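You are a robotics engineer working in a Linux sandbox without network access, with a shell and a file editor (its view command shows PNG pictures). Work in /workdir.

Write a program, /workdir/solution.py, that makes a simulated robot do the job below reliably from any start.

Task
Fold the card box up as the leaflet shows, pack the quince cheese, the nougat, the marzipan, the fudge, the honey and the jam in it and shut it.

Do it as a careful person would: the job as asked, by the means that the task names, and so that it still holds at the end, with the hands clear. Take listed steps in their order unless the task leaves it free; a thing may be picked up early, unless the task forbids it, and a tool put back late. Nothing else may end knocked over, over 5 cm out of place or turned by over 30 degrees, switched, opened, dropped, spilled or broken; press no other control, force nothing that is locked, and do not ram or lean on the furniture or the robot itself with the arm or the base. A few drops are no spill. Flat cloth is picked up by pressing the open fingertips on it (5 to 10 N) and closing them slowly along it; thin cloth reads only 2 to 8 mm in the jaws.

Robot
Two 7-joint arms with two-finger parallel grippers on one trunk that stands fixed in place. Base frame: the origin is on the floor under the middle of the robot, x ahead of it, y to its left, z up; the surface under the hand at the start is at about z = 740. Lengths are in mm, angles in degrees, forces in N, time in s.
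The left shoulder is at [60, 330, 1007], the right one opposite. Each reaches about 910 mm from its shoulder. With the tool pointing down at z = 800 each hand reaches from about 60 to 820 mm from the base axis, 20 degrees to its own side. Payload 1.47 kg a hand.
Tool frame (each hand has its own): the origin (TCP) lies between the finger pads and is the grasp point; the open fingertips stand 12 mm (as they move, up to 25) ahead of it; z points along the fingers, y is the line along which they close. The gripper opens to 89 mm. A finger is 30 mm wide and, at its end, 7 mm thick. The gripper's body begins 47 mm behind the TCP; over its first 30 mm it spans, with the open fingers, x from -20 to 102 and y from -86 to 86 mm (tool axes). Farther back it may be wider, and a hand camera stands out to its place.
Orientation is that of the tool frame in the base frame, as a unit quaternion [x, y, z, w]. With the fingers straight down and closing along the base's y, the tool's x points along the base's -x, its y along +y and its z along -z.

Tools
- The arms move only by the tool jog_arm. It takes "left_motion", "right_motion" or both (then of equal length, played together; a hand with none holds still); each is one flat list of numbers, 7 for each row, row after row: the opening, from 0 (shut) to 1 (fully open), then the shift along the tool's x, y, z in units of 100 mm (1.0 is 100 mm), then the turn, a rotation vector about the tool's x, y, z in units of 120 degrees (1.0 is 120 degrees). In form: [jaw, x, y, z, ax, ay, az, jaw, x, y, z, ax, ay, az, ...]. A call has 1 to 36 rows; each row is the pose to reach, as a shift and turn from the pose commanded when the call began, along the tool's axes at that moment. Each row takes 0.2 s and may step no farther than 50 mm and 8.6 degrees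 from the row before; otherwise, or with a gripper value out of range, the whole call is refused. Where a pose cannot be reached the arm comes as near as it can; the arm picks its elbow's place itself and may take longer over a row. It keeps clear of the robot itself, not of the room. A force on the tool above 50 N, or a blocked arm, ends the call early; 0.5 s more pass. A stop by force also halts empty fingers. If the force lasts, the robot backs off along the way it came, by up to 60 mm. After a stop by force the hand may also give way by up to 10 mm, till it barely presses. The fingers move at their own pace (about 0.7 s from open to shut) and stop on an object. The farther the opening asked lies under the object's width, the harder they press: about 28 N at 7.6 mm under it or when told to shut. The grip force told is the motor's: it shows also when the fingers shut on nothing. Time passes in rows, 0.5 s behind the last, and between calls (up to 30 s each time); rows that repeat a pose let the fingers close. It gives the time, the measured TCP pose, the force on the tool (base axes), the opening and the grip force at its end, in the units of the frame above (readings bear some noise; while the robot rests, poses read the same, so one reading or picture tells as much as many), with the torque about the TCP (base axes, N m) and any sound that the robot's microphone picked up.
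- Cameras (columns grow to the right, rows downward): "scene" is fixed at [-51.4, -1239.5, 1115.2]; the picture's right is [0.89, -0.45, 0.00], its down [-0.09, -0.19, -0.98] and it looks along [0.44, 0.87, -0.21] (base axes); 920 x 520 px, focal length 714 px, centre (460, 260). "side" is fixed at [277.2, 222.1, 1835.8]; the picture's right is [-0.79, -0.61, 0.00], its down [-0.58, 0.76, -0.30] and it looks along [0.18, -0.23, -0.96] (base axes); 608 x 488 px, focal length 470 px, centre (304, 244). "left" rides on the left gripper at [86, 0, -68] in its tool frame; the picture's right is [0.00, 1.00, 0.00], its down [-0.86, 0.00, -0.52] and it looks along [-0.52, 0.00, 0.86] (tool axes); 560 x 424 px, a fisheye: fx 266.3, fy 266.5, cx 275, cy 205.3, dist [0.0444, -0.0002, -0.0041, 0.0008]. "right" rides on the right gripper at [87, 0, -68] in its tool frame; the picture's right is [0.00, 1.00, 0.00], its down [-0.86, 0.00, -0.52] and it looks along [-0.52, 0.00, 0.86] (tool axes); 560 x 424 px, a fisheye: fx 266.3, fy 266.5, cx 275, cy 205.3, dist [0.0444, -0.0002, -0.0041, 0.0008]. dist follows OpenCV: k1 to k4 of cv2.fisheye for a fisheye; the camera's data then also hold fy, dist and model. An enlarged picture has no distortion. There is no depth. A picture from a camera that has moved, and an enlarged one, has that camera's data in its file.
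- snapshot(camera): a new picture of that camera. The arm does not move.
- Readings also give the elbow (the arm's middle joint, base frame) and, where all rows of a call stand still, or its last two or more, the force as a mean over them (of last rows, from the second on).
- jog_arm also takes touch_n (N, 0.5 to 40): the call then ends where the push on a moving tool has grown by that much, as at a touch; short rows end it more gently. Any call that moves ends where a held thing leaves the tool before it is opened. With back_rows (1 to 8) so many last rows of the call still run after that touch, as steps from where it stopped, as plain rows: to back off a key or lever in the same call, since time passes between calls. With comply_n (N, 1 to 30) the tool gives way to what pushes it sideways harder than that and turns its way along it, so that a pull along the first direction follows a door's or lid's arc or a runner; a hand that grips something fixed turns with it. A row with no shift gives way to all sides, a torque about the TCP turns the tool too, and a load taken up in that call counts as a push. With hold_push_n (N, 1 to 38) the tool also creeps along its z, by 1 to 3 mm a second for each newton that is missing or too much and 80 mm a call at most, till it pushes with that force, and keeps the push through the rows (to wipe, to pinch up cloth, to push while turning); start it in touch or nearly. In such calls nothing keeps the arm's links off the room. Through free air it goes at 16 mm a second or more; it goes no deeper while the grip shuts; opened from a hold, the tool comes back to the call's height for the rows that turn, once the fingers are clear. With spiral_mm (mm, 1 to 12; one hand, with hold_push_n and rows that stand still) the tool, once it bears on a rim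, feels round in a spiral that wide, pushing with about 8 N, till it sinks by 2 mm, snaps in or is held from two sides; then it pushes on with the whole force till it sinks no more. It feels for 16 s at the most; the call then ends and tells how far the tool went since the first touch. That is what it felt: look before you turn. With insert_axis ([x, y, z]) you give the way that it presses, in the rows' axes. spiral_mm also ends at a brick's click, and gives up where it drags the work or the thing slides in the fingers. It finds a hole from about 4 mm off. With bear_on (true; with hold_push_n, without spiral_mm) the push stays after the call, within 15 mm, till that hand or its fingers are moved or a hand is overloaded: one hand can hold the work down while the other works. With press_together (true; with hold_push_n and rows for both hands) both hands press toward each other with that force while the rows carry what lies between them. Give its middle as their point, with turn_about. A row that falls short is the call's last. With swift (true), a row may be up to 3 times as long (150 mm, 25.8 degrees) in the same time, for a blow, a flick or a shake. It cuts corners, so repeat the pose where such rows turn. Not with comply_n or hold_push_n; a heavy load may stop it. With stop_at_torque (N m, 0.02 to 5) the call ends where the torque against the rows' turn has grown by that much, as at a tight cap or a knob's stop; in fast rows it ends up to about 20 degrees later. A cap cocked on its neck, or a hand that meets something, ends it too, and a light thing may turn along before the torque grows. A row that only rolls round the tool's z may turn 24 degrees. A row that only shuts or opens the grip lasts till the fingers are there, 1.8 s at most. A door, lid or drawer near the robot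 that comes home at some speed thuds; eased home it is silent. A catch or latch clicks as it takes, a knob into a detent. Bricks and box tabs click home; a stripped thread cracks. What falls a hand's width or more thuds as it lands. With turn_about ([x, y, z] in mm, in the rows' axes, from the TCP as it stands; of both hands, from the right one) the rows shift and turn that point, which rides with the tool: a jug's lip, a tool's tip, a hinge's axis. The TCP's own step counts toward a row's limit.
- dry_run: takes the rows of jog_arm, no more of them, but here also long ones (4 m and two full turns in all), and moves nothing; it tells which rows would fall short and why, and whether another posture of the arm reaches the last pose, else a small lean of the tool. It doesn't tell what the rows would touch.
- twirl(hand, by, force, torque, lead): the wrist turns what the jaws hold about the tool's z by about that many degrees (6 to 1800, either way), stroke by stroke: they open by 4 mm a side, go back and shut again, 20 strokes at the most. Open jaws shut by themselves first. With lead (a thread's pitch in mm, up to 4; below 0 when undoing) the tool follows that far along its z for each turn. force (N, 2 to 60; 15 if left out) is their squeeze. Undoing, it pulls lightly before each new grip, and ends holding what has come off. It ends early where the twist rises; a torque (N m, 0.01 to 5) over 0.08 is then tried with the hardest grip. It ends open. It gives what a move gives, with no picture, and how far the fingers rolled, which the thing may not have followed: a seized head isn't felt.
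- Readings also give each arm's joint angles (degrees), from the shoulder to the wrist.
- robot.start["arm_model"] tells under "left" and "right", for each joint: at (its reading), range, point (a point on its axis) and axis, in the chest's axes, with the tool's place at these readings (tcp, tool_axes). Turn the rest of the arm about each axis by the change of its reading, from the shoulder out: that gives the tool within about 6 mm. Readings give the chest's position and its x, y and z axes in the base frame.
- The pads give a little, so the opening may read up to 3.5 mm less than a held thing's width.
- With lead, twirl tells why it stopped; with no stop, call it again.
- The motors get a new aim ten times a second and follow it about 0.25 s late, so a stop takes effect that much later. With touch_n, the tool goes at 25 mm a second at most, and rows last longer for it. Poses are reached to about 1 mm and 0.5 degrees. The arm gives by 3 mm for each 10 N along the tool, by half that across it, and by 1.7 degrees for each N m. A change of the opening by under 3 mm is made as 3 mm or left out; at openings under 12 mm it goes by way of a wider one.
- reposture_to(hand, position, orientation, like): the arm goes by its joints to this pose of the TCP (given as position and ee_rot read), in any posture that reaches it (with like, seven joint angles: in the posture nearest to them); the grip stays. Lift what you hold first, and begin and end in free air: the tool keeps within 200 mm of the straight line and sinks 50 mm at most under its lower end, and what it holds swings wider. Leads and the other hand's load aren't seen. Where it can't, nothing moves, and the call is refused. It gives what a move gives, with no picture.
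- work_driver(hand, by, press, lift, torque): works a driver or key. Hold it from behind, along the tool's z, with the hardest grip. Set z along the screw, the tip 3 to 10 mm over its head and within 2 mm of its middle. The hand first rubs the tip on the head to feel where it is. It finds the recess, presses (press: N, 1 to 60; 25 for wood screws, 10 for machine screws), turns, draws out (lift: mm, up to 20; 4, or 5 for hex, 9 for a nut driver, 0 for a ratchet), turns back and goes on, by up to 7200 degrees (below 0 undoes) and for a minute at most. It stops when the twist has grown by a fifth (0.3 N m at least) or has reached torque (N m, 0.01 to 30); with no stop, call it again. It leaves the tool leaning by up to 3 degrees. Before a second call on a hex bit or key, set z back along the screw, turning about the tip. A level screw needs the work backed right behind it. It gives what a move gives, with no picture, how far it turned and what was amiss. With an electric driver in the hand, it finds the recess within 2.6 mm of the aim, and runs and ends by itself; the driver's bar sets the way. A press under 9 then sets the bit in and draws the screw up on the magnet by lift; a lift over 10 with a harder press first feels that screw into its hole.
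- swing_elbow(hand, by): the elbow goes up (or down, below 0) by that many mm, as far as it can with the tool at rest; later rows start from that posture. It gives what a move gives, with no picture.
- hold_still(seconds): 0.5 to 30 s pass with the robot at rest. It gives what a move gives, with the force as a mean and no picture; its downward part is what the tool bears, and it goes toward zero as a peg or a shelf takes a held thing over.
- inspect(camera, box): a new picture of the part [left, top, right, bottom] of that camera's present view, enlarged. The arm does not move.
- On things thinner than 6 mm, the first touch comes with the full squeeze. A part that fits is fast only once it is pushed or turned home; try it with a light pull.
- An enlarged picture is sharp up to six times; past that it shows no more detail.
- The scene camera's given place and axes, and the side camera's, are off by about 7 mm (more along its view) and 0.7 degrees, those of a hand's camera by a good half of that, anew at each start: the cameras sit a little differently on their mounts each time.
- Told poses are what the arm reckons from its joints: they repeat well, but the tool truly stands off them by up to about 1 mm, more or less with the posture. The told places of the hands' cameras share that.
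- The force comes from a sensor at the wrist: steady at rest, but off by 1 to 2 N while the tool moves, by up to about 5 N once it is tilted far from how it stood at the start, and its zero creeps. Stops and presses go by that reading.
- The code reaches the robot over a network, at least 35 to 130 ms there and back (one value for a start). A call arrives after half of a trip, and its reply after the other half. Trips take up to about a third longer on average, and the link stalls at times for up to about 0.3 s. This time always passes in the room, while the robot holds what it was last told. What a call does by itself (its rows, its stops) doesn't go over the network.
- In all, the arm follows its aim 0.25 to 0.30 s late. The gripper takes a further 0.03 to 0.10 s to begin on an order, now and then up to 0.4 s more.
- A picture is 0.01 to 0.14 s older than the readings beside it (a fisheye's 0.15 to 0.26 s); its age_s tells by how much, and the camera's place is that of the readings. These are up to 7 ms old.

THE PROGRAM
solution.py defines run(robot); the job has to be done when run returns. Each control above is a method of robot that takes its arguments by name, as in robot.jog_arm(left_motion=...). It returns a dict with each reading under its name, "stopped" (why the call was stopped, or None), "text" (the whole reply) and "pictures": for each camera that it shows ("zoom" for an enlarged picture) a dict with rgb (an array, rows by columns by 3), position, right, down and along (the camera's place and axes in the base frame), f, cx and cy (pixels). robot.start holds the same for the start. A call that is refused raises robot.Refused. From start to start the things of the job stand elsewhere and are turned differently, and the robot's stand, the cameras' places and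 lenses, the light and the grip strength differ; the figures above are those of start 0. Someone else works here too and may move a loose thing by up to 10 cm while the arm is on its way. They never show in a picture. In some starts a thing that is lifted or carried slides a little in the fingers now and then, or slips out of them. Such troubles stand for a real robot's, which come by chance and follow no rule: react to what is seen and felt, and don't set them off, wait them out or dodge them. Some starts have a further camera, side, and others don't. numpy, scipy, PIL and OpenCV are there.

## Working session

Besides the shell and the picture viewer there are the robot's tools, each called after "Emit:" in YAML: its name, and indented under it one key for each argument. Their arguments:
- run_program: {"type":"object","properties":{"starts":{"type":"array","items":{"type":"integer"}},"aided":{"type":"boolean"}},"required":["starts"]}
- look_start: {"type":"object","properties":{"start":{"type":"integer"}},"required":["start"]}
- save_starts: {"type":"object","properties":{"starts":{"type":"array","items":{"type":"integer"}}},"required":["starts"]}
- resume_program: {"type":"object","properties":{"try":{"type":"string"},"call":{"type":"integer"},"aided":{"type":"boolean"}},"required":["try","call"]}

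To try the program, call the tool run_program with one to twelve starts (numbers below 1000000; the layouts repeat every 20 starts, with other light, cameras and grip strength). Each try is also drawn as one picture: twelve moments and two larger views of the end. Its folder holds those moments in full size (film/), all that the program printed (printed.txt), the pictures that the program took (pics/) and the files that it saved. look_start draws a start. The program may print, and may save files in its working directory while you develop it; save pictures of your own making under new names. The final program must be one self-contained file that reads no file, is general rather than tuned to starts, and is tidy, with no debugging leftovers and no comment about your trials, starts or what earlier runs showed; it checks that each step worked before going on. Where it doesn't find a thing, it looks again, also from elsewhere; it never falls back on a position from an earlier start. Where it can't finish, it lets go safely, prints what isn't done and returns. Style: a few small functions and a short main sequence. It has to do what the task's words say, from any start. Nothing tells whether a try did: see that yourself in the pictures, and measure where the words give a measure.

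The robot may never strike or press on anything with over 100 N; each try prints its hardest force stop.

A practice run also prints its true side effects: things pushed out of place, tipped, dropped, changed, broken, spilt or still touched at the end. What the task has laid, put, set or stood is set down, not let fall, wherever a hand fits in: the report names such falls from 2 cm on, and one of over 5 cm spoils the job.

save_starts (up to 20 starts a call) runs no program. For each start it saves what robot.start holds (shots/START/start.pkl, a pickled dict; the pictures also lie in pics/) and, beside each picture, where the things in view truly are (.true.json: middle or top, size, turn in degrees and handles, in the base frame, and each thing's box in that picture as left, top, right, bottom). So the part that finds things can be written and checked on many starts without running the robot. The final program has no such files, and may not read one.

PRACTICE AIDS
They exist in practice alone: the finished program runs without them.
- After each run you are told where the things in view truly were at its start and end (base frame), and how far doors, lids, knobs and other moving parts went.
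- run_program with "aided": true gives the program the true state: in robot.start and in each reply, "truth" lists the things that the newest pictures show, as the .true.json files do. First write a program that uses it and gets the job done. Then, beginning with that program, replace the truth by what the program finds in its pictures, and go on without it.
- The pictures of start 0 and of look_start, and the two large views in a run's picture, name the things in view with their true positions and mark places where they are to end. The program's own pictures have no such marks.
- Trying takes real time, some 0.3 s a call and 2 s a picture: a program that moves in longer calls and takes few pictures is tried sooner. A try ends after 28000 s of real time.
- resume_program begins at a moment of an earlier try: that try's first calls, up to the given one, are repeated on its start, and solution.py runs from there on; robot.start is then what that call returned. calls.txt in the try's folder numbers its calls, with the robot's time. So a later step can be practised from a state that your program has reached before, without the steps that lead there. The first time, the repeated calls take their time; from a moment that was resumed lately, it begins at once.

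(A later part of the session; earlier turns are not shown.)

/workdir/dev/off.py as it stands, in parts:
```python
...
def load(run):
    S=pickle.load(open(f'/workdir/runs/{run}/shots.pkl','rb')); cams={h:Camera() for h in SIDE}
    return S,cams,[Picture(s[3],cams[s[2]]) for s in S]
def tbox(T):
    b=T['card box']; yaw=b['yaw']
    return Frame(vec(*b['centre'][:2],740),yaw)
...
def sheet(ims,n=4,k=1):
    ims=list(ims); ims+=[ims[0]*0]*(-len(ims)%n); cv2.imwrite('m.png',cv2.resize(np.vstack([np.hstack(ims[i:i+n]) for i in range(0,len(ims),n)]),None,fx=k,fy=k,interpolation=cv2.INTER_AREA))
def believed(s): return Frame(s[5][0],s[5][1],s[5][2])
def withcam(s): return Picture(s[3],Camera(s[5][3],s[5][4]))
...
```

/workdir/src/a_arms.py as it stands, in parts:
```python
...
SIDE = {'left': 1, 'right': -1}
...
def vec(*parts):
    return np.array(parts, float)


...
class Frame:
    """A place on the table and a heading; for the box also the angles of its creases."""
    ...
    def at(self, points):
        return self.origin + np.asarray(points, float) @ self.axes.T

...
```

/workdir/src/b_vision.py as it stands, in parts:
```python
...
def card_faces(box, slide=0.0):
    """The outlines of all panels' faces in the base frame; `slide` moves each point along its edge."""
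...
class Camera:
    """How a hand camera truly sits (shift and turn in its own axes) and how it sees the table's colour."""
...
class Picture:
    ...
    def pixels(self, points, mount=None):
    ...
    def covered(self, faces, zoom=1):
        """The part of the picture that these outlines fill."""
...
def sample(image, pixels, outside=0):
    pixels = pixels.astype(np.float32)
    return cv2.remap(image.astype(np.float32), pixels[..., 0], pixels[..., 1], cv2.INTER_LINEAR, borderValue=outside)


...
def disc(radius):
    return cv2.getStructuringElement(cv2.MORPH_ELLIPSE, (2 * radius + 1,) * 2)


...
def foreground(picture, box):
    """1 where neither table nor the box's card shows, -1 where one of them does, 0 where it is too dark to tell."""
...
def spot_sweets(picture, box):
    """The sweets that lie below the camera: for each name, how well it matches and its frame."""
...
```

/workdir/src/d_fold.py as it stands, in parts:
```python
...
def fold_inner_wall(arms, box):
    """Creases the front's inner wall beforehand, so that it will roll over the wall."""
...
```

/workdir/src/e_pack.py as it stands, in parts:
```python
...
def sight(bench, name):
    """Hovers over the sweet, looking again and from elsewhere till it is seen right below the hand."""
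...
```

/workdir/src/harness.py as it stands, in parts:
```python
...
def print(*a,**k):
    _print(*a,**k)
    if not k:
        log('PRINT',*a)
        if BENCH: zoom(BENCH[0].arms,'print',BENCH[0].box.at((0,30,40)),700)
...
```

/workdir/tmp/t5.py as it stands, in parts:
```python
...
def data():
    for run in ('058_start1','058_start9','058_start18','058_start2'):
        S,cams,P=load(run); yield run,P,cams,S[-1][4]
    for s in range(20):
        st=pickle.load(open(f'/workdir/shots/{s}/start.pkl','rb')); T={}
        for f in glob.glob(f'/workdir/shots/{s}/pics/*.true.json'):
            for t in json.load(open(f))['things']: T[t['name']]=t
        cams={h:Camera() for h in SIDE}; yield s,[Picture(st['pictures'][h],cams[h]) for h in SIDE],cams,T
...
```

```bash
cd /workdir
sed -n 1,90p runs/065_start21/log.txt | cut -c1-200
```

```text
#1 t1 rest:579 | (432,-59)y-3  | L:w89 R:w89 
#3 t8 rest:580 | (432,-59)y-3  | L:w0 R:w89 
#3 t8 rest:580 T | (432,-59)y-3  | L:w0 R:w89 
#4 t9 rest:579 | (432,-59)y-3  | L:w0 R:w89 
#6 t16 rest:580 | (432,-59)y-3  | L:w0 R:w0 
#6 t16 rest:580 T | (432,-59)y-3  | L:w0 R:w0 
#7 t22 tour:597 T | (432,-59)y-3  | L:w0 R:w0 
#10 t25 tour:597 T | (432,-59)y-3  | L:w0 R:w0 
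#13 t29 tour:597 T | (432,-59)y-3  | L:w0 R:w0 
#16 t33 tour:597 T | (432,-59)y-3  | L:w0 R:w0 
#19 t37 tour:597 T | (432,-59)y-3  | L:w0 R:w0 
#22 t39 tour:597 T | (432,-59)y-3  | L:w0 R:w0 
#25 t41 rest:579 | (432,-59)y-3  | L:w0 R:w0 
#26 t42 rest:580 T | (432,-59)y-3  | L:w0 R:w0 
#27 t48 tour:597 T | (432,-59)y-3  | L:w0 R:w0 
#30 t51 tour:597 T | (432,-59)y-3  | L:w0 R:e(-1,2,-0)w0 
#33 t54 tour:597 T | (432,-59)y-3  | L:w0 R:w0 
#36 t58 tour:597 T | (432,-59)y-3  | L:w0 R:w0 
#39 t62 tour:597 T | (432,-59)y-3  | L:w0 R:w0 
#42 t65 tour:597 T | (432,-59)y-3  | L:w0 R:w0 
#45 t68 rest:579 | (432,-59)y-3  | L:w0 R:w0 
#46 t68 rest:580 T | (432,-59)y-3  | L:w0 R:w0 
SWEETS #46  qui(470,401)y132e(2,0)-1 fud(343,-473)y120e(2,1)+0 nou(264,110)y84e(1,0)-2 hon(335,-341)y0e(4,0) jam(498,-431)y0e(0,1) mar(678,189)y0e(-0,2)+1
SURVEY 0.98 box(430.3,-60.9,740.0)y-3.5 err(1.6,2.0) 230.0 680.0 (-0.4,-3.7,-0.4,-0.3,-0.2,0.3) (-1.0,1.5,-5.7,-0.3,0.2,0.2)
#47 t85 feel_table:675 T | (432,-59)y-3  | L:w0 R:w0 
#48 t90 feel_table:676 | (432,-59)y-3  | L:w0 R:w0 stopped in row 3 (right hand): the force on the tool changed by as muc
#49 t92 rest:579 | (432,-59)y-3  | L:w0 R:w0 
#50 t97 rest:580 T | (432,-59)y-3  | L:w0 R:w0 
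#52 t102 sight:1058 | (432,-59)y-3  | L:w39 R:w0 
#52 t102 sight:1058 T | (432,-59)y-3  | L:w39 R:w0 
SWEETS #54  qui(470,400)y132e(2,1)-1
#55 t105 pick:1073 | (432,-59)y-3  | L:w60 R:w0 
#56 t107 pick:1074 | (432,-59)y-3  | L:w60 R:w0 stopped in row 1 (left hand): the force on the tool changed by as much
#57 t108 pick:1076 | (432,-59)y-3  | L:w38 R:w0 
PRINT Interrupted: the quince cheese was not gripped squarely
#59 t109 rest:579 | (432,-59)y-3  | L:w38 R:w0 
#61 t114 rest:580 | (432,-59)y-3  | L:w0 R:w0 
#61 t114 rest:580 T | (432,-59)y-3  | L:w0 R:w0 
#63 t120 sight:1058 | (432,-59)y-3  | L:w39 R:w0 
#63 t120 sight:1058 T | (432,-59)y-3  | L:w39 R:w0 
SWEETS #65  qui(422,413)y132e(2,0)-1
#66 t122 sight:1058 T | (432,-59)y-3  | L:w39 R:w0 
SWEETS #68  qui(421,412)y132e(2,1)-1
#69 t125 pick:1073 | (432,-59)y-3  | L:w60 R:w0 
#70 t126 pick:1074 | (432,-59)y-3  | L:w60 R:w0 
#71 t128 pick:1076 | (432,-59)y-3  | L:w44 R:w0 
#72 t129 carry:1087 | (432,-59)y-3  | L:w44 R:w0 
#73 t130 carry:1087 | (432,-59)y-3  | L:w44 R:w0 
#74 t133 carry:1087 | (432,-59)y-3  | L:w44 R:w0 stopped in row 2 (left hand): the force on the tool changed by as much
#75 t135 set_down:1101 | (432,-59)y-3  | L:w50 R:w0 
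#77 t138 sight:1058 | (432,-59)y-3  | L:w25 R:w0 
#77 t138 sight:1058 T | (432,-59)y-3  | L:w25 R:w0 
SWEETS #79 
#80 t144 sight:1058 T | (432,-59)y-3  | L:w25 R:w0 
SWEETS #82 
#83 t146 rest:579 | (432,-59)y-3  | L:w25 R:w0 
#85 t151 rest:580 | (432,-59)y-3  | L:w0 R:w0 
#85 t151 rest:580 T | (432,-59)y-3  | L:w0 R:w0 
#86 t157 tour:597 T | (432,-59)y-3  | L:w0 R:w0 
#89 t160 tour:597 T | (432,-59)y-3  | L:w0 R:w0 
#92 t165 tour:597 T | (432,-59)y-3  | L:w0 R:w0 
#95 t168 tour:597 T | (432,-59)y-3  | L:w0 R:w0 
#98 t172 tour:597 T | (432,-59)y-3  | L:w0 R:w0 
#101 t175 tour:597 T | (432,-59)y-3  | L:w0 R:w0 
#104 t178 rest:579 | (432,-59)y-3  | L:w0 R:w0 
#105 t179 rest:580 T | (432,-59)y-3  | L:w0 R:w0 
#106 t185 tour:597 T | (432,-59)y-3  | L:w0 R:w0 
#109 t188 tour:597 T | (432,-59)y-3  | L:w0 R:w0 
#112 t192 tour:597 T | (432,-59)y-3  | L:w0 R:w0 
#115 t196 tour:597 T | (432,-59)y-3  | L:w0 R:w0 
#118 t200 tour:597 T | (432,-59)y-3  | L:w0 R:w0 
#121 t202 tour:597 T | (432,-59)y-3  | L:w0 R:w0 
#124 t205 rest:579 | (432,-59)y-3  | L:w0 R:w0 
#125 t206 rest:580 T | (432,-59)y-3  | L:w0 R:w0 
SWEETS #125  qui(415,429)y92e(1,0)-2 fud(343,-472)y120e(2,0)+0 nou(264,110)y84e(1,0)-2 hon(336,-341)y0e(3,-0) jam(497,-430)y0e(1,0) mar(678,189)y0e(-0,2)+1
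#127 t221 sight:1058 | (432,-59)y-3  | L:w25 R:w0 
#127 t221 sight:1058 T | (432,-59)y-3  | L:w25 R:w0 
SWEETS #129 
#130 t224 sight:1058 T | (432,-59)y-3  | L:w25 R:w0 
SWEETS #132 
#133 t235 rest:579 | (432,-59)y-3  | L:w25 R:w0 
#135 t240 rest:580 | (432,-59)y-3  | L:w0 R:w0 
#135 t240 rest:580 T | (432,-59)y-3  | L:w0 R:w0 
#136 t246 tour:597 T | (432,-59)y-3  | L:w0 R:w0 
#139 t248 tour:597 T | (432,-59)y-3  | L:w0 R:w0 
#142 t252 tour:597 T | (432,-59)y-3  | L:w0 R:w0 
#145 t256 tour:597 T | (432,-59)y-3  | L:w0 R:w0 
#148 t259 tour:597 T | (432,-59)y-3  | L:w0 R:w0 
#151 t263 tour:597 T | (432,-59)y-3  | L:w0 R:w0 
#154 t266 rest:579 | (432,-59)y-3  | L:w0 R:w0 
```

```bash
cd /workdir && cat dev/off.py; ls runs/065_start21 | head -30; ls runs/065_start21/pics | head -40; du -sh runs; df -h /workdir | tail -1
```

```text
import sys,pickle,glob,os,time
os.chdir('/workdir/tmp')
exec(''.join(open(f).read() for f in sorted(glob.glob('/workdir/src/[a-e]_*.py'))))
np.set_printoptions(precision=1,suppress=True,linewidth=220)
def load(run):
    S=pickle.load(open(f'/workdir/runs/{run}/shots.pkl','rb')); cams={h:Camera() for h in SIDE}
    return S,cams,[Picture(s[3],cams[s[2]]) for s in S]
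def tbox(T):
    b=T['card box']; yaw=b['yaw']
    return Frame(vec(*b['centre'][:2],740),yaw)
def draw(p,box,reach=3):
    im=cv2.resize(p.data['rgb'][:,:,::-1],None,fx=1,fy=1).copy(); f,sp,n,_=card_edges(p,box,reach)
    for q in p.pixels(np.vstack(card_faces(box)[1::2])): 
        if abs(q).max()<2000: cv2.circle(im,tuple(q.round().astype(int)),0,(0,0,255))
    for q in sp: cv2.circle(im,tuple(q.round().astype(int)),1,(0,255,0),-1)
    return im
def sheet(ims,n=4,k=1):
    ims=list(ims); ims+=[ims[0]*0]*(-len(ims)%n); cv2.imwrite('m.png',cv2.resize(np.vstack([np.hstack(ims[i:i+n]) for i in range(0,len(ims),n)]),None,fx=k,fy=k,interpolation=cv2.INTER_AREA))
def believed(s): return Frame(s[5][0],s[5][1],s[5][2])
def withcam(s): return Picture(s[3],Camera(s[5][3],s[5][4]))
def classes(p): return np.dstack([p.table*255,p.lit*90,p.card*255]).astype(np.uint8)
calls.txt
film
film.png
full.txt
log.txt
pics
printed.txt
shots.pkl
solution.py
z_058_print.png
z_1079_print.png
z_1330_print.png
z_1581_print.png
z_1832_print.png
z_2083_print.png
z_2334_print.png
z_2585_print.png
z_2836_print.png
z_3087_print.png
z_326_print.png
z_3338_print.png
z_3589_print.png
z_3590_print.png
z_577_print.png
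z_828_print.png
000_left.json
000_left.png
000_right.json
000_right.png
000_scene.json
000_scene.png
000_side.json
000_side.png
012_left.json
012_left.png
015_left.json
015_left.png
019_left.json
019_left.png
023_left.json
023_left.png
026_left.json
026_left.png
030_left.json
030_left.png
036_right.json
036_right.png
039_right.json
039_right.png
043_right.json
043_right.png
046_right.json
046_right.png
050_right.json
050_right.png
053_right.json
053_right.png
067_left.json
067_left.png
072_zoom.json
072_zoom.png
081_left.json
081_left.png
084_left.json
084_left.png
2.3G	runs
/dev/vda        252G  3.9G   78G   5% /
```

```bash
cd /workdir && cat > tmp/t20.py <<'EOF'
exec(open('/workdir/dev/off.py').read())
S=pickle.load(open('/workdir/runs/065_start21/shots.pkl','rb'))
print(len(S))
keep=S[:45]; pickle.dump(keep,open('/workdir/tmp/s21.pkl','wb'))
ims=[]
for s in S:
    if s[0] in (54,79,82):
        p=withcam(s); box=believed(s); th=foreground(p,box)
        ims+=[p.data['rgb'][:,:,::-1].copy(), np.dstack([((th+1)*127).astype(np.uint8)]*3)]
        print(s[0],p.data['position'],spot_sweets(p,box))
sheet(ims,2)
EOF
python3 tmp/t20.py
```

```text
995
54 [528.  336.  940.1] {'quince cheese': (np.float64(0.8610630153466622), Frame(origin=array([470. , 400. , 739.9]), yaw=132, folds={}))}
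79 [254.2  22.4 940.9] {}
82 [ 254.8   23.3 1091.2] {}
```

View /workdir/tmp/m.png

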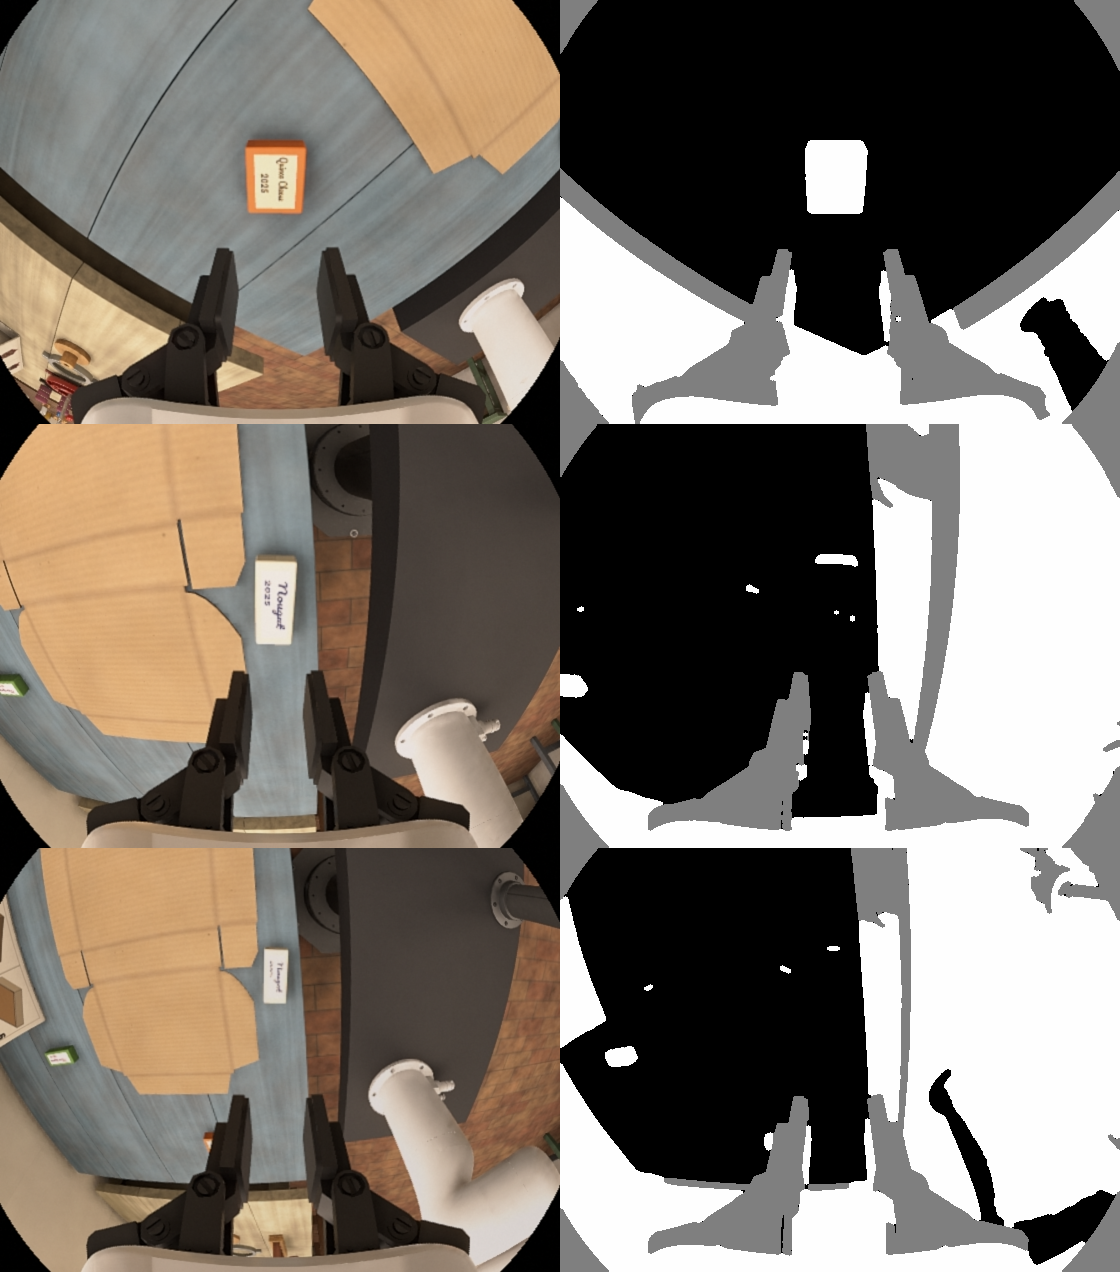

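```bash
cd /workdir && cat > tmp/t21.py <<'EOF'
exec(open('/workdir/dev/off.py').read())
runs=sorted(glob.glob('/workdir/runs/06[2-5]*/shots.pkl'))
for r in runs:
    S=pickle.load(open('/workdir/tmp/s21.pkl' if 'start21' in r else r,'rb'))
    print(r.split('/')[3],len(S), 'tint',[s[5][4] for s in S[-2:]])
    for s in S:
        T=s[4].get('nougat')
        if not T or s[5][4] is None: continue
        p=withcam(s); c=vec(*T['centre']); eye=p.data['position']
        if np.linalg.norm((c-eye)[:2])>0.7*(eye[2]-c[2]): continue
        f=Frame(c+Z*9,T['yaw']+90)
        top=p.pixels(f.at(np.array([[(u,v,0) for u in range(-30,31,3) for v in range(-11,12,2)]])))
        ring=p.pixels(Frame(c-Z*9,f.yaw).at(np.array([[(u,v,0) for u in range(-50,51,5) for v in (-34,34)]])))
        if top.min()<0 or top[...,1].max()>300: continue
        q=lambda im,px: np.percentile(sample(im,px),[15,50,85]).round(2)
        np.set_printoptions(precision=2)
        print('  ',s[0],s[2],'top w',q(p.warm,top),'g',q(p.green,top)[1],'l',q(p.light,top),'rgb',[int(np.median(sample(p.data['rgb'][...,k],top))) for k in range(3)],' ring w',q(p.warm,ring)[1],'l',q(p.light,ring)[1],' table w',np.median(p.warm[p.table]).round(2),'l',np.percentile(p.light[p.table],[50,99]).round(2))
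EOF
python3 tmp/t21.py 2>&1 | cut -c1-220
```

```text
062_start11 8 tint [array([-0.2,  0.1,  4.8], dtype=float32), array([-0.3,  0.1,  4.7], dtype=float32)]
063_start11 78 tint [array([-0.2,  0.1,  4.8], dtype=float32), array([-0.3,  0.1,  4.7], dtype=float32)]
   139 left top w [0.28 0.37 0.41] g 0.0 l [0.33 0.53 0.57] rgb [208, 201, 183]  ring w 0.03 l -0.13  table w -0.0 l [-0.02  0.18]
   269 left top w [0.29 0.36 0.39] g -0.01 l [0.4  0.56 0.62] rgb [215, 209, 189]  ring w 0.69 l -0.27  table w -0.01 l [-0.07  0.2 ]
   272 left top w [0.25 0.3  0.37] g -0.02 l [0.57 0.74 0.77] rgb [253, 251, 231]  ring w 0.66 l -0.09  table w -0.0 l [0.14 0.31]
   275 left top w [0.29 0.36 0.39] g -0.0 l [0.42 0.59 0.65] rgb [221, 214, 194]  ring w 0.68 l -0.23  table w -0.0 l [-0.02  0.15]
   349 left top w [0.28 0.36 0.4 ] g -0.0 l [0.35 0.52 0.57] rgb [206, 199, 180]  ring w 0.69 l -0.33  table w -0.01 l [-0.13  0.14]
   352 left top w [0.26 0.36 0.39] g -0.0 l [0.44 0.63 0.69] rgb [230, 223, 202]  ring w 0.68 l -0.24  table w -0.0 l [0.01 0.18]
   355 left top w [0.28 0.36 0.39] g -0.0 l [0.4  0.59 0.64] rgb [220, 213, 192]  ring w 0.68 l -0.24  table w -0.0 l [-0.04  0.14]
064_start0 77 tint [array([-0.26,  0.11,  4.66], dtype=float32), array([-0.14,  0.09,  4.72], dtype=float32)]
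   24 left top w [0.28 0.35 0.39] g 0.01 l [0.45 0.76 0.8 ] rgb [234, 234, 208]  ring w 0.0 l 0.03  table w -0.0 l [0.05 0.34]
   78 left top w [0.28 0.38 0.42] g 0.01 l [0.32 0.47 0.52] rgb [175, 174, 154]  ring w 0.01 l -0.18  table w 0.01 l [-0.11  0.11]
   455 left top w [0.27 0.37 0.4 ] g 0.01 l [0.4  0.59 0.62] rgb [196, 197, 175]  ring w 0.02 l -0.11  table w 0.0 l [-0.05  0.1 ]
   526 left top w [0.28 0.37 0.4 ] g 0.01 l [0.38 0.58 0.67] rgb [197, 196, 174]  ring w 0.7 l -0.33  table w -0.0 l [-0.03  0.2 ]
064_start18 75 tint [array([-0.1 ,  0.05,  4.88], dtype=float32), array([-0.17,  0.09,  4.6 ], dtype=float32)]
   12 left top w [0.18 0.2  0.23] g 0.02 l [0.47 0.6  0.63] rgb [253, 246, 222]  ring w 0.0 l -0.03  table w 0.0 l [-0.08  0.15]
   24 left top w [0.2  0.23 0.29] g 0.02 l [0.44 0.57 0.61] rgb [252, 239, 213]  ring w -0.0 l -0.12  table w 0.0 l [-0.14  0.07]
   65 left top w [0.17 0.2  0.25] g 0.05 l [0.43 0.61 0.63] rgb [254, 251, 226]  ring w -0.0 l -0.06  table w -0.01 l [0.02 0.19]
   415 left top w [0.19 0.25 0.29] g 0.02 l [0.4  0.57 0.59] rgb [250, 237, 212]  ring w -0.01 l -0.09  table w -0.01 l [-0.1   0.04]
   451 left top w [0.14 0.15 0.2 ] g -0.0 l [0.48 0.64 0.65] rgb [254, 254, 234]  ring w 0.0 l 0.06  table w -0.01 l [0.05 0.66]
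   540 left top w [0.2  0.24 0.33] g 0.04 l [0.41 0.59 0.63] rgb [254, 244, 209]  ring w 0.69 l -0.29  table w -0.0 l [-0.    0.66]
065_start21 45 tint [array([-0.03,  0.05,  5.06], dtype=float32), array([-0.03,  0.05,  5.06], dtype=float32)]
   12 left top w [0.08 0.1  0.12] g -0.06 l [0.28 0.39 0.4 ] rgb [240, 232, 224]  ring w 0.19 l -0.11  table w 0.02 l [-0.15  0.39]
   15 left top w [0.1  0.11 0.13] g -0.05 l [0.28 0.4  0.41] rgb [243, 235, 223]  ring w 0.35 l -0.12  table w 0.02 l [-0.08  0.4 ]
   32 right top w [0.06 0.07 0.08] g -0.06 l [0.51 0.63 0.65] rgb [254, 254, 250]  ring w 0.35 l 0.16  table w 0.01 l [0.02 0.64]
   79 left top w [0.08 0.1  0.13] g -0.05 l [0.21 0.37 0.38] rgb [237, 229, 217]  ring w 0.46 l -0.14  table w 0.02 l [-0.09  0.38]
   82 left top w [0.09 0.11 0.12] g -0.05 l [0.21 0.32 0.33] rgb [224, 217, 207]  ring w 0.37 l -0.22  table w 0.02 l [-0.17  0.32]
   91 left top w [0.09 0.1  0.12] g -0.06 l [0.29 0.41 0.42] rgb [245, 238, 228]  ring w 0.16 l -0.09  table w 0.02 l [-0.14  0.41]
   94 left top w [0.1  0.11 0.12] g -0.05 l [0.17 0.29 0.3 ] rgb [218, 211, 201]  ring w 0.38 l -0.23  table w 0.02 l [-0.19  0.29]
   111 right top w [0.05 0.06 0.07] g -0.06 l [0.57 0.65 0.66] rgb [255, 254, 254]  ring w 0.35 l 0.22  table w 0.01 l [0.07 0.65]
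   129 left top w [0.07 0.09 0.11] g -0.03 l [0.28 0.46 0.46] rgb [254, 250, 238]  ring w 0.45 l -0.04  table w 0.02 l [0.   0.46]
   132 left top w [0.09 0.11 0.13] g -0.05 l [0.23 0.36 0.37] rgb [233, 226, 215]  ring w 0.32 l -0.15  table w 0.02 l [-0.12  0.36]
   141 left top w [0.09 0.1  0.12] g -0.05 l [0.28 0.4  0.42] rgb [245, 237, 227]  ring w 0.19 l -0.1  table w 0.02 l [-0.13  0.41]
   144 left top w [0.1  0.1  0.12] g -0.05 l [0.19 0.33 0.34] rgb [226, 219, 209]  ring w 0.41 l -0.19  table w 0.02 l [-0.15  0.33]
   161 right top w [0.06 0.07 0.08] g -0.06 l [0.54 0.64 0.65] rgb [254, 254, 251]  ring w 0.33 l 0.17  table w 0.01 l [0.01 0.64]
   179 left top w [0.07 0.1  0.13] g -0.05 l [0.26 0.44 0.44] rgb [251, 244, 232]  ring w 0.46 l -0.07  table w 0.02 l [-0.03  0.44]
   182 left top w [0.09 0.1  0.12] g -0.05 l [0.32 0.44 0.45] rgb [254, 246, 236]  ring w 0.34 l -0.06  table w 0.02 l [-0.04  0.45]
065_start24 81 tint [array([-0.24,  0.09,  4.78], dtype=float32), array([-0.17,  0.04,  4.67], dtype=float32)]
   12 left top w [0.19 0.22 0.27] g -0.04 l [0.48 0.66 0.71] rgb [227, 234, 227]  ring w 0.02 l 0.07  table w 0.0 l [0.06 0.22]
   18 left top w [0.29 0.34 0.37] g 0.0 l [0.4  0.54 0.58] rgb [212, 210, 189]  ring w 0.0 l -0.18  table w -0.01 l [-0.13 -0.02]
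   24 left top w [0.2  0.25 0.28] g -0.02 l [0.53 0.68 0.7 ] rgb [231, 238, 227]  ring w 0.01 l 0.04  table w -0.0 l [0.08 0.21]
   54 left top w [0.17 0.25 0.28] g -0.02 l [0.52 0.7  0.72] rgb [238, 244, 232]  ring w 0.02 l 0.04  table w -0.0 l [0.09 0.23]
   509 left top w [0.16 0.23 0.27] g -0.03 l [0.55 0.73 0.75] rgb [243, 251, 241]  ring w 0.0 l 0.07  table w -0.01 l [0.12 0.23]
   600 left top w [0.23 0.32 0.36] g -0.0 l [0.48 0.65 0.69] rgb [233, 234, 210]  ring w 0.68 l -0.35  table w -0.0 l [-0.01  0.26]
065_start29 76 tint [array([-0.07,  0.09,  4.59], dtype=float32), array([-0.08,  0.11,  4.45], dtype=float32)]
   107 left top w [0.29 0.37 0.41] g 0.01 l [0.2  0.48 0.52] rgb [180, 162, 132]  ring w 0.03 l -0.3  table w 0.02 l [-0.21  0.12]
   488 left top w [0.29 0.38 0.41] g 0.01 l [0.23 0.51 0.56] rgb [186, 166, 133]  ring w 0.01 l -0.16  table w 0.01 l [-0.12  0.09]
   559 left top w [0.29 0.37 0.4 ] g 0.01 l [0.24 0.43 0.54] rgb [172, 155, 127]  ring w 0.72 l -0.45  table w -0.0 l [-0.22  0.08]
065_start39 77 tint [array([-0.13,  0.05,  4.87], dtype=float32), array([-0.21,  0.09,  4.69], dtype=float32)]
   18 left top w [0.26 0.32 0.36] g 0.01 l [0.13 0.36 0.42] rgb [201, 190, 165]  ring w -0.02 l -0.36  table w -0.03 l [-0.32 -0.14]
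   24 left top w [0.15 0.18 0.21] g -0.05 l [0.46 0.63 0.65] rgb [251, 246, 234]  ring w -0.0 l 0.06  table w -0.01 l [-0.    0.25]
   54 left top w [0.15 0.21 0.25] g -0.0 l [0.41 0.63 0.65] rgb [254, 248, 230]  ring w -0.01 l 0.02  table w -0.0 l [0.05 0.22]
   457 left top w [0.14 0.2  0.26] g -0.02 l [0.36 0.56 0.57] rgb [235, 228, 214]  ring w -0.01 l -0.06  table w -0.01 l [-0.13  0.14]
   475 left top w [0.13 0.21 0.25] g -0.02 l [0.3  0.53 0.55] rgb [230, 223, 211]  ring w -0.02 l -0.07  table w -0.01 l [-0.08  0.13]
   564 left top w [0.15 0.21 0.29] g -0.02 l [0.28 0.5  0.54] rgb [225, 217, 202]  ring w 0.67 l -0.36  table w -0.01 l [-0.13  0.15]
```

Emit:
save_starts:
  starts: [20,21,22,23,24,25,26,27,28,29,30,31,32,33,34,35,36,37,38,39]

```text
shots/20: start.pkl, pics/000_scene.true.json, pics/000_right.true.json, pics/000_left.true.json, pics/000_side.true.json
shots/21: start.pkl, pics/000_scene.true.json, pics/000_right.true.json, pics/000_left.true.json, pics/000_side.true.json
shots/22: start.pkl, pics/000_scene.true.json, pics/000_right.true.json, pics/000_left.true.json, pics/000_side.true.json
shots/23: start.pkl, pics/000_scene.true.json, pics/000_right.true.json, pics/000_left.true.json, pics/000_side.true.json
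shots/24: start.pkl, pics/000_scene.true.json, pics/000_right.true.json, pics/000_left.true.json, pics/000_side.true.json
shots/25: start.pkl, pics/000_scene.true.json, pics/000_right.true.json, pics/000_left.true.json, pics/000_side.true.json
shots/26: start.pkl, pics/000_scene.true.json, pics/000_right.true.json, pics/000_left.true.json, pics/000_side.true.json
shots/27: start.pkl, pics/000_scene.true.json, pics/000_right.true.json, pics/000_left.true.json, pics/000_side.true.json
shots/28: start.pkl, pics/000_scene.true.json, pics/000_right.true.json, pics/000_left.true.json, pics/000_side.true.json
shots/29: start.pkl, pics/000_scene.true.json, pics/000_right.true.json, pics/000_left.true.json, pics/000_side.true.json
shots/30: start.pkl, pics/000_scene.true.json, pics/000_right.true.json, pics/000_left.true.json, pics/000_side.true.json
shots/31: start.pkl, pics/000_scene.true.json, pics/000_right.true.json, pics/000_left.true.json, pics/000_side.true.json
shots/32: start.pkl, pics/000_scene.true.json, pics/000_right.true.json, pics/000_left.true.json, pics/000_side.true.json
shots/33: start.pkl, pics/000_scene.true.json, pics/000_right.true.json, pics/000_left.true.json, pics/000_side.true.json
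shots/34: start.pkl, pics/000_scene.true.json, pics/000_right.true.json, pics/000_left.true.json, pics/000_side.true.json
shots/35: start.pkl, pics/000_scene.true.json, pics/000_right.true.json, pics/000_left.true.json, pics/000_side.true.json
shots/36: start.pkl, pics/000_scene.true.json, pics/000_right.true.json, pics/000_left.true.json, pics/000_side.true.json
shots/37: start.pkl, pics/000_scene.true.json, pics/000_right.true.json, pics/000_left.true.json, pics/000_side.true.json
shots/38: start.pkl, pics/000_scene.true.json, pics/000_right.true.json, pics/000_left.true.json, pics/000_side.true.json
shots/39: start.pkl, pics/000_scene.true.json, pics/000_right.true.json, pics/000_left.true.json, pics/000_side.true.json
```

```bash
cd /workdir; ls shots | wc -l; ls shots/21 shots/21/pics; python3 -c "
import json;d=json.load(open('shots/21/pics/000_left.true.json'));print(json.dumps(d)[:900])"
```

```text
40
shots/21:
pics
start.pkl

shots/21/pics:
000_left.json
000_left.png
000_left.true.json
000_right.json
000_right.png
000_right.true.json
000_scene.json
000_scene.png
000_scene.true.json
000_side.json
000_side.png
000_side.true.json
{"time_s": 0.0, "things": [{"name": "card box", "centre": [432.0, -59.0, 741.0], "size": [213.0, 183.0, 3.0], "yaw": -3.0, "tilt": 0, "foot_top_z": [740.0, 743.0], "box": [66, 22, 232, 200]}, {"name": "quince cheese", "centre": [472.0, 401.0, 750.0], "size": [56.0, 44.0, 20.0], "yaw": 131.0, "tilt": 0, "foot_top_z": [740.0, 760.0], "box": [458, 132, 502, 183]}, {"name": "card box inside", "top": [432.0, -58.0, 743.0], "size": [186.0, 146.0], "yaw": -3.0}, {"name": "nougat", "centre": [265.0, 110.0, 749.0], "size": [30.0, 72.0, 18.0], "yaw": -8.0, "tilt": 0, "foot_top_z": [740.0, 758.0], "box": [251, -47, 328, -8]}, {"name": "marzipan",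 "centre": [678.0, 191.0, 749.0], "size": [30.0, 72.0, 18.0], "yaw": -89.0, "tilt": 0, "foot_top_z": [740.0, 758.0], "box": [322, 250, 346, 289]}, {"name": "fudge", "centre": [345.0, -472.0, 750.0], "size": [56.0, 44.0, 20.0], "yaw": 120.0, "tilt": 0, "foot
```

```bash
cd /workdir && cat > tmp/t22.py <<'EOF'
exec(open('/workdir/dev/off.py').read())
import json
np.set_printoptions(precision=2)
rows=[]
for n in sorted(map(int,os.listdir('/workdir/shots'))):
    st=pickle.load(open(f'/workdir/shots/{n}/start.pkl','rb')); T={}
    for c in ('left','right','scene','side'):
        f=f'/workdir/shots/{n}/pics/000_{c}.true.json'
        if os.path.exists(f): T.update({t['name']:t for t in json.load(open(f))['things']})
    box=tbox(T); line=f'{n:3d}'
    for h in SIDE:
        cam=Camera(table_tint=np.zeros(3)); p=Picture(st['pictures'][h],cam)
        cov=p.covered(card_faces(box)); inner=cv2.erode(cov,disc(6))>0; ring=(cv2.dilate(cov,disc(25))-cv2.dilate(cov,disc(8)))>0
        ok=p.light>4.0; ok[250:]=False
        t=vec(*[np.median(x[ring&ok]) for x in (p.warm,p.green,p.light)]); c=vec(*[np.median(x[inner&ok]) for x in (p.warm,p.green,p.light)])
        line+=f' | T{t} C-T{c-t} clip{(p.data["rgb"].max(axis=2)[inner&ok]>=253).mean():.2f}'
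        rows.append([*t,*(c-t)])
    print(line)
print(np.nanpercentile(rows,[0,5,50,95,100],axis=0))
EOF
python3 tmp/t22.py 2>&1 | grep -v Warn | cut -c1-200
```

```text
  0 | T[-0.23  0.09  4.55] C-T[0.65 0.08 0.35] clip0.00 | T[-0.11  0.08  4.82] C-T[0.61 0.08 0.32] clip0.00
  1 | T[-0.12  0.02  4.38] C-T[0.69 0.06 0.28] clip0.00 | T[-0.17  0.05  4.65] C-T[0.67 0.07 0.25] clip0.00
  2 | T[-0.13  0.11  4.69] C-T[0.63 0.06 0.45] clip0.00 | T[-0.13  0.1   4.5 ] C-T[0.65 0.07 0.35] clip0.00
  3 | T[-0.05  0.1   4.48] C-T[0.68 0.07 0.3 ] clip0.00 | T[-0.04  0.11  4.63] C-T[0.66 0.07 0.3 ] clip0.00
  4 | T[-0.08  0.13  4.46] C-T[0.67 0.07 0.36] clip0.00 | T[-0.07  0.11  4.48] C-T[0.67 0.07 0.31] clip0.00
  5 | T[-0.07  0.11  4.74] C-T[0.68 0.07 0.19] clip0.00 | T[-0.1   0.12  4.68] C-T[0.68 0.07 0.21] clip0.00
  6 | T[-0.1   0.04  4.84] C-T[0.65 0.07 0.18] clip0.00 | T[-0.08  0.08  4.91] C-T[0.63 0.07 0.21] clip0.00
  7 | T[-0.22  0.1   4.91] C-T[0.65 0.05 0.21] clip0.00 | T[-0.27  0.12  4.77] C-T[0.66 0.04 0.28] clip0.00
  8 | T[-0.14  0.06  4.67] C-T[0.67 0.07 0.23] clip0.00 | T[-0.14  0.03  4.78] C-T[0.66 0.07 0.3 ] clip0.00
  9 | T[-0.2   0.06  4.92] C-T[0.63 0.04 0.2 ] clip0.00 | T[-0.24  0.09  5.09] C-T[0.6  0.05 0.26] clip0.03
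 10 | T[-0.16  0.09  4.66] C-T[0.7  0.06 0.17] clip0.00 | T[-0.21  0.07  4.66] C-T[0.69 0.06 0.17] clip0.00
 11 | T[-0.25  0.06  4.74] C-T[0.69 0.06 0.19] clip0.00 | T[-0.26  0.08  4.8 ] C-T[0.67 0.06 0.23] clip0.00
 12 | T[-0.15  0.14  4.41] C-T[0.7  0.06 0.24] clip0.00 | T[-0.2   0.12  4.51] C-T[0.69 0.06 0.2 ] clip0.00
 13 | T[-0.16  0.05  4.78] C-T[0.66 0.06 0.29] clip0.00 | T[-0.11  0.05  4.77] C-T[0.65 0.06 0.27] clip0.00
 14 | T[-0.22  0.05  4.91] C-T[0.66 0.06 0.22] clip0.00 | T[-0.22  0.05  4.91] C-T[0.67 0.06 0.18] clip0.00
 15 | T[-0.1   0.09  4.72] C-T[0.65 0.07 0.3 ] clip0.00 | T[-0.11  0.11  4.72] C-T[0.66 0.06 0.28] clip0.00
 16 | T[-0.12  0.1   4.8 ] C-T[0.68 0.07 0.17] clip0.00 | T[-0.12  0.09  4.93] C-T[0.68 0.07 0.15] clip0.00
 17 | T[-0.27  0.04  4.93] C-T[0.65 0.04 0.16] clip0.00 | T[-0.23  0.02  5.09] C-T[0.63 0.04 0.15] clip0.00
 18 | T[-0.09  0.05  4.71] C-T[0.66 0.07 0.3 ] clip0.00 | T[-0.17  0.08  4.75] C-T[0.65 0.06 0.3 ] clip0.00
 19 | T[-0.13  0.04  4.73] C-T[0.63 0.07 0.36] clip0.00 | T[-0.14  0.05  4.66] C-T[0.64 0.08 0.3 ] clip0.00
 20 | T[0.01 0.06 4.66] C-T[0.61 0.08 0.45] clip0.00 | T[-0.05  0.05  4.7 ] C-T[0.59 0.08 0.43] clip0.00
 21 | T[-0.02  0.04  5.  ] C-T[0.61 0.06 0.23] clip0.00 | T[-0.05  0.05  5.01] C-T[0.62 0.06 0.22] clip0.00
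 22 | T[-0.18  0.09  4.72] C-T[0.63 0.05 0.39] clip0.00 | T[-0.15  0.08  4.83] C-T[0.61 0.06 0.29] clip0.00
 23 | T[-0.1   0.04  4.5 ] C-T[0.67 0.07 0.33] clip0.00 | T[-0.17  0.06  4.47] C-T[0.68 0.06 0.35] clip0.00
 24 | T[-0.26  0.09  4.85] C-T[0.67 0.05 0.16] clip0.00 | T[-0.17  0.04  4.9 ] C-T[0.64 0.06 0.27] clip0.00
 25 | T[-0.14  0.06  4.68] C-T[0.69 0.07 0.17] clip0.00 | T[-0.08  0.01  4.68] C-T[0.68 0.07 0.24] clip0.00
 26 | T[-0.05  0.09  5.06] C-T[0.62 0.07 0.14] clip0.00 | T[0.05 0.03 4.99] C-T[0.61 0.07 0.19] clip0.00
 27 | T[-0.11  0.04  4.63] C-T[0.7  0.06 0.23] clip0.00 | T[-0.09  0.05  4.45] C-T[0.69 0.06 0.35] clip0.00
 28 | T[-0.12  0.08  4.64] C-T[0.67 0.06 0.27] clip0.00 | T[-0.15  0.06  5.06] C-T[0.63 0.07 0.26] clip0.32
 29 | T[-0.05  0.09  4.58] C-T[0.69 0.07 0.23] clip0.00 | T[-0.05  0.1   4.59] C-T[0.66 0.08 0.29] clip0.00
 30 | T[-0.05  0.12  4.83] C-T[0.68 0.07 0.14] clip0.00 | T[-0.09  0.12  4.94] C-T[0.66 0.07 0.13] clip0.00
 31 | T[-0.2   0.07  4.57] C-T[0.69 0.06 0.26] clip0.00 | T[-0.17  0.06  4.57] C-T[0.68 0.06 0.23] clip0.00
 32 | T[-0.2   0.08  4.67] C-T[0.69 0.05 0.2 ] clip0.00 | T[-0.15  0.05  4.57] C-T[0.66 0.07 0.3 ] clip0.00
 33 | T[-0.18  0.07  4.52] C-T[0.67 0.06 0.34] clip0.00 | T[-0.19  0.09  4.53] C-T[0.67 0.06 0.28] clip0.00
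 34 | T[-0.19  0.08  4.77] C-T[0.68 0.05 0.2 ] clip0.00 | T[-0.19  0.07  4.73] C-T[0.69 0.05 0.19] clip0.00
 35 | T[-0.18  0.01  4.88] C-T[0.61 0.05 0.33] clip0.00 | T[-0.16  0.01  4.87] C-T[0.61 0.05 0.28] clip0.00
 36 | T[-0.24  0.12  4.69] C-T[0.7  0.05 0.17] clip0.00 | T[-0.12  0.09  4.89] C-T[0.67 0.05 0.16] clip0.00
 37 | T[-0.27  0.03  4.87] C-T[0.66 0.05 0.15] clip0.00 | T[-0.14 -0.    4.92] C-T[0.66 0.04 0.14] clip0.00
 38 | T[-0.26  0.11  4.56] C-T[0.68 0.05 0.3 ] clip0.00 | T[-0.16  0.09  4.51] C-T[0.67 0.06 0.34] clip0.00
 39 | T[-0.1   0.04  4.68] C-T[0.59 0.06 0.45] clip0.00 | T[-0.18  0.07  4.87] C-T[0.59 0.06 0.3 ] clip0.00
[[-0.27 -0.    4.38  0.59  0.04  0.13]
 [-0.26  0.02  4.47  0.61  0.04  0.15]
 [-0.14  0.07  4.72  0.66  0.06  0.26]
 [-0.05  0.12  5.02  0.69  0.08  0.4 ]
 [ 0.05  0.14  5.09  0.7   0.08  0.45]]
```

```bash
cd /workdir && grep -n -B14 -A8 "passed its" runs/065_start39/log.txt | head -40 | cut -c1-230; echo; grep -B8 -A8 "not gripped" runs/065_start29/log.txt | cut -c1-200; echo;  grep -B6 -A22 "PRINT Interr" runs/065_start24/log.txt | cut -c1-200
```

```text
158-#201 t393 rest:580 T | (498,-5)y3  | L:F(-1,0,28)w0 R:w0 
159-#202 t395 rest:579 | (498,-5)y3  | L:w0 R:w0 
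160-#203 t397 rest:580 T | (498,-5)y3  | L:w0 R:w0 
161-LOOK #207 0.73 box(498.1,-4.0,740.7)y3.5 err(-0.1,-1.0) Lfe=82/82
162-#208 t403 pin_down:729 T | (498,-5)y3  | L:w0 R:w0 
163-#209 t404 pin_down:730 | (498,-5)y3  | L:w0 R:w0 
164-#210 t405 pin_down:731 | (498,-5)y3  | L:e(-1,0,-3)F(1,0,12)w0 R:w0 
165-#211 t406 pin_down:733 | (498,-5)y3  | L:F(-0,1,22)w0 R:w0 
166-#212 t407 pin_down:735 | (498,-5)y3  | L:F(-2,1,34)w0 R:w0 
167-#214 t411 approach:772 | (498,-5)y3  | L:F(-2,2,34)w0 R:w86 
168-#214 t411 approach:772 T | (498,-5)y3  | L:F(-2,2,34)w0 R:w86 
169-#215 t412 approach:773 | (498,-5)y3  | L:F(-2,1,34)w0 R:w86 
170-#216 t414 lift:778 | (498,-5)y3  | L:F(-1,13,32)w0 R:e(1,1,-1)F(3,-20,1)w89 
171-#217 t417 lift:787 | (498,-5)y3 iw=15 wt=60 | L:F(0,2,31)w0 R:e(1,0,5)F(-2,-6,9)w88 
172:#218 t418 fold_inner_wall:848 | (499,-1)y3 fw=8 iw=8 wt=64 | L:e(1,1,1)F(-0,2,2)w0 R:F(1,-2,-0)w89 stopped in row 3 (right hand): the force on the tool passed its limit 
173:PRINT Interrupted: stopped in row 3 (right hand): the force on the tool passed its limit at 50 N (the readings are from after the stop); the commanded pose is now the measured one
174-#220 t419 withdraw:586 | (499,-1)y3  | L:F(1,1,22)w0 R:F(1,-1,-1)w89 
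175-#221 t421 rest:579 | (499,-1)y3 iw=2 | L:F(0,1,22)w0 R:w86 
176-#223 t424 rest:580 | (499,-1)y3  | L:F(0,1,22)w0 R:w0 
177-#223 t424 rest:580 T | (499,-1)y3  | L:F(0,1,22)w0 R:w0 
178-#224 t426 rest:579 | (498,-1)y3  | L:e(-0,0,-2)w0 R:w0 
179-#225 t429 rest:580 T | (498,-1)y3 fw=0 wt=36 | L:w0 R:w0 
180-LOOK #229 0.75 box(498.5,-0.1,740.7)y3.4 err(-0.6,-0.8) wt=37/36
181-#230 t434 pin_down:729 T | (498,-1)y3  | L:w0 R:w0 

#49 t87 rest:579 | (516,112)y-16  | L:w0 R:w0 
#50 t88 rest:580 T | (516,112)y-16  | L:w0 R:w0 
#52 t90 sight:1058 | (516,112)y-16  | L:w0 R:w43 
#52 t90 sight:1058 T | (516,112)y-16  | L:w0 R:w43 
SWEETS #54  jam(613,-180)y0e(-0,1)
#55 t94 pick:1073 | (516,112)y-16  | L:w0 R:w64 
#56 t95 pick:1074 | (516,112)y-16  | L:w0 R:w64 
#57 t97 pick:1076 | (516,112)y-16  | L:w0 R:w43 
PRINT Interrupted: the jam was not gripped squarely
#59 t98 rest:579 | (516,112)y-16  | L:w0 R:w43 
#61 t104 rest:580 | (516,112)y-16  | L:w0 R:w0 
#61 t104 rest:580 T | (516,112)y-16  | L:w0 R:w0 
#63 t111 sight:1058 | (516,112)y-16  | L:w0 R:w43 
#63 t111 sight:1058 T | (516,112)y-16  | L:w0 R:w43 
SWEETS #65 
#66 t113 sight:1058 T | (516,112)y-16  | L:w0 R:w43 
SWEETS #68  jam(588,-257)y0e(0,-1)

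SWEETS #563  jam(586,-494)y0e(0,2)
#564 t1138 pick:1073 | (400,20)y-90  | L:w0 R:F(1,-1,-0)w64 
#565 t1140 pick:1074 | (400,20)y-90  | L:w0 R:w64 
#566 t1141 pick:1076 | (400,20)y-90  | L:w0 R:w48 
#567 t1142 carry:1087 | (400,20)y-90  | L:w0 R:F(1,-1,-1)w48 
#568 t1144 carry:1087 | (400,20)y-90  | L:w0 R:F(1,-1,-1)w42 stopped in row 9 (right hand): the held thing left the tool; the comma
PRINT Interrupted: stopped in row 9 (right hand): the held thing left the tool; the commanded pose is now the measured one
#570 t1146 rest:579 | (400,20)y-90  | L:w0 R:w42 
#572 t1152 rest:580 | (400,20)y-90  | L:w0 R:F(1,-1,-1)w0 
#572 t1152 rest:580 T | (400,20)y-90  | L:w0 R:F(1,-1,-1)w0 
LOOK #576 0.86 box(400.6,20.0,740.2)y-90.2 err(0.0,-0.6)
#578 t1161 sight:1058 | (400,20)y-90  | L:w0 R:F(1,-1,-1)w43 
#578 t1161 sight:1058 T | (400,20)y-90  | L:w0 R:F(1,-1,-1)w43 
SWEETS #580  jam(502,-369)y0e(-0,3)
#581 t1165 sight:1058 T | (400,20)y-90  | L:w0 R:w43 
SWEETS #583  jam(501,-368)y0e(1,2)
#584 t1169 pick:1073 | (400,20)y-90  | L:w0 R:w64 
#585 t1170 pick:1074 | (400,20)y-90  | L:w0 R:w64 
#586 t1172 pick:1076 | (400,20)y-90  | L:w0 R:F(1,-1,-1)w48 
#587 t1173 carry:1087 | (400,20)y-90  | L:w0 R:F(1,-1,-1)w48 
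#588 t1177 carry:1087 | (400,20)y-90  | L:w0 R:F(1,-1,-1)w48 
#589 t1180 carry:1087 | (400,20)y-90  | L:w0 R:w48 stopped in row 2 (right hand): the force on the tool changed by as muc
#590 t1182 set_down:1101 | (400,20)y-90  | L:w0 R:F(0,-1,-1)w54 
#591 t1183 rest:579 | (400,20)y-90  | L:w0 R:F(1,-1,-1)w54 
#593 t1188 rest:580 | (400,20)y-90  | L:F(1,-0,1)w0 R:F(1,-1,-1)w0 
#593 t1188 rest:580 T | (400,20)y-90  | L:F(1,-0,1)w0 R:F(1,-1,-1)w0 
LOOK #597 0.89 box(400.5,20.1,740.2)y-90.3 err(0.1,-0.5)
#598 t1197 count_in:1191 T | (400,20)y-90  | L:w0 R:w0 
SWEETS #600  qui(445,-36)y0e(-3,0)+0 fud(365,84)y176e(-2,-1)+4 hon(362,18)y0e(-1,-0) nou(445,84)y176e(-6,-3)+4 jam(364,-40)y0e(-2,2) mar(440,28)y0e(-2,-0)+0
```

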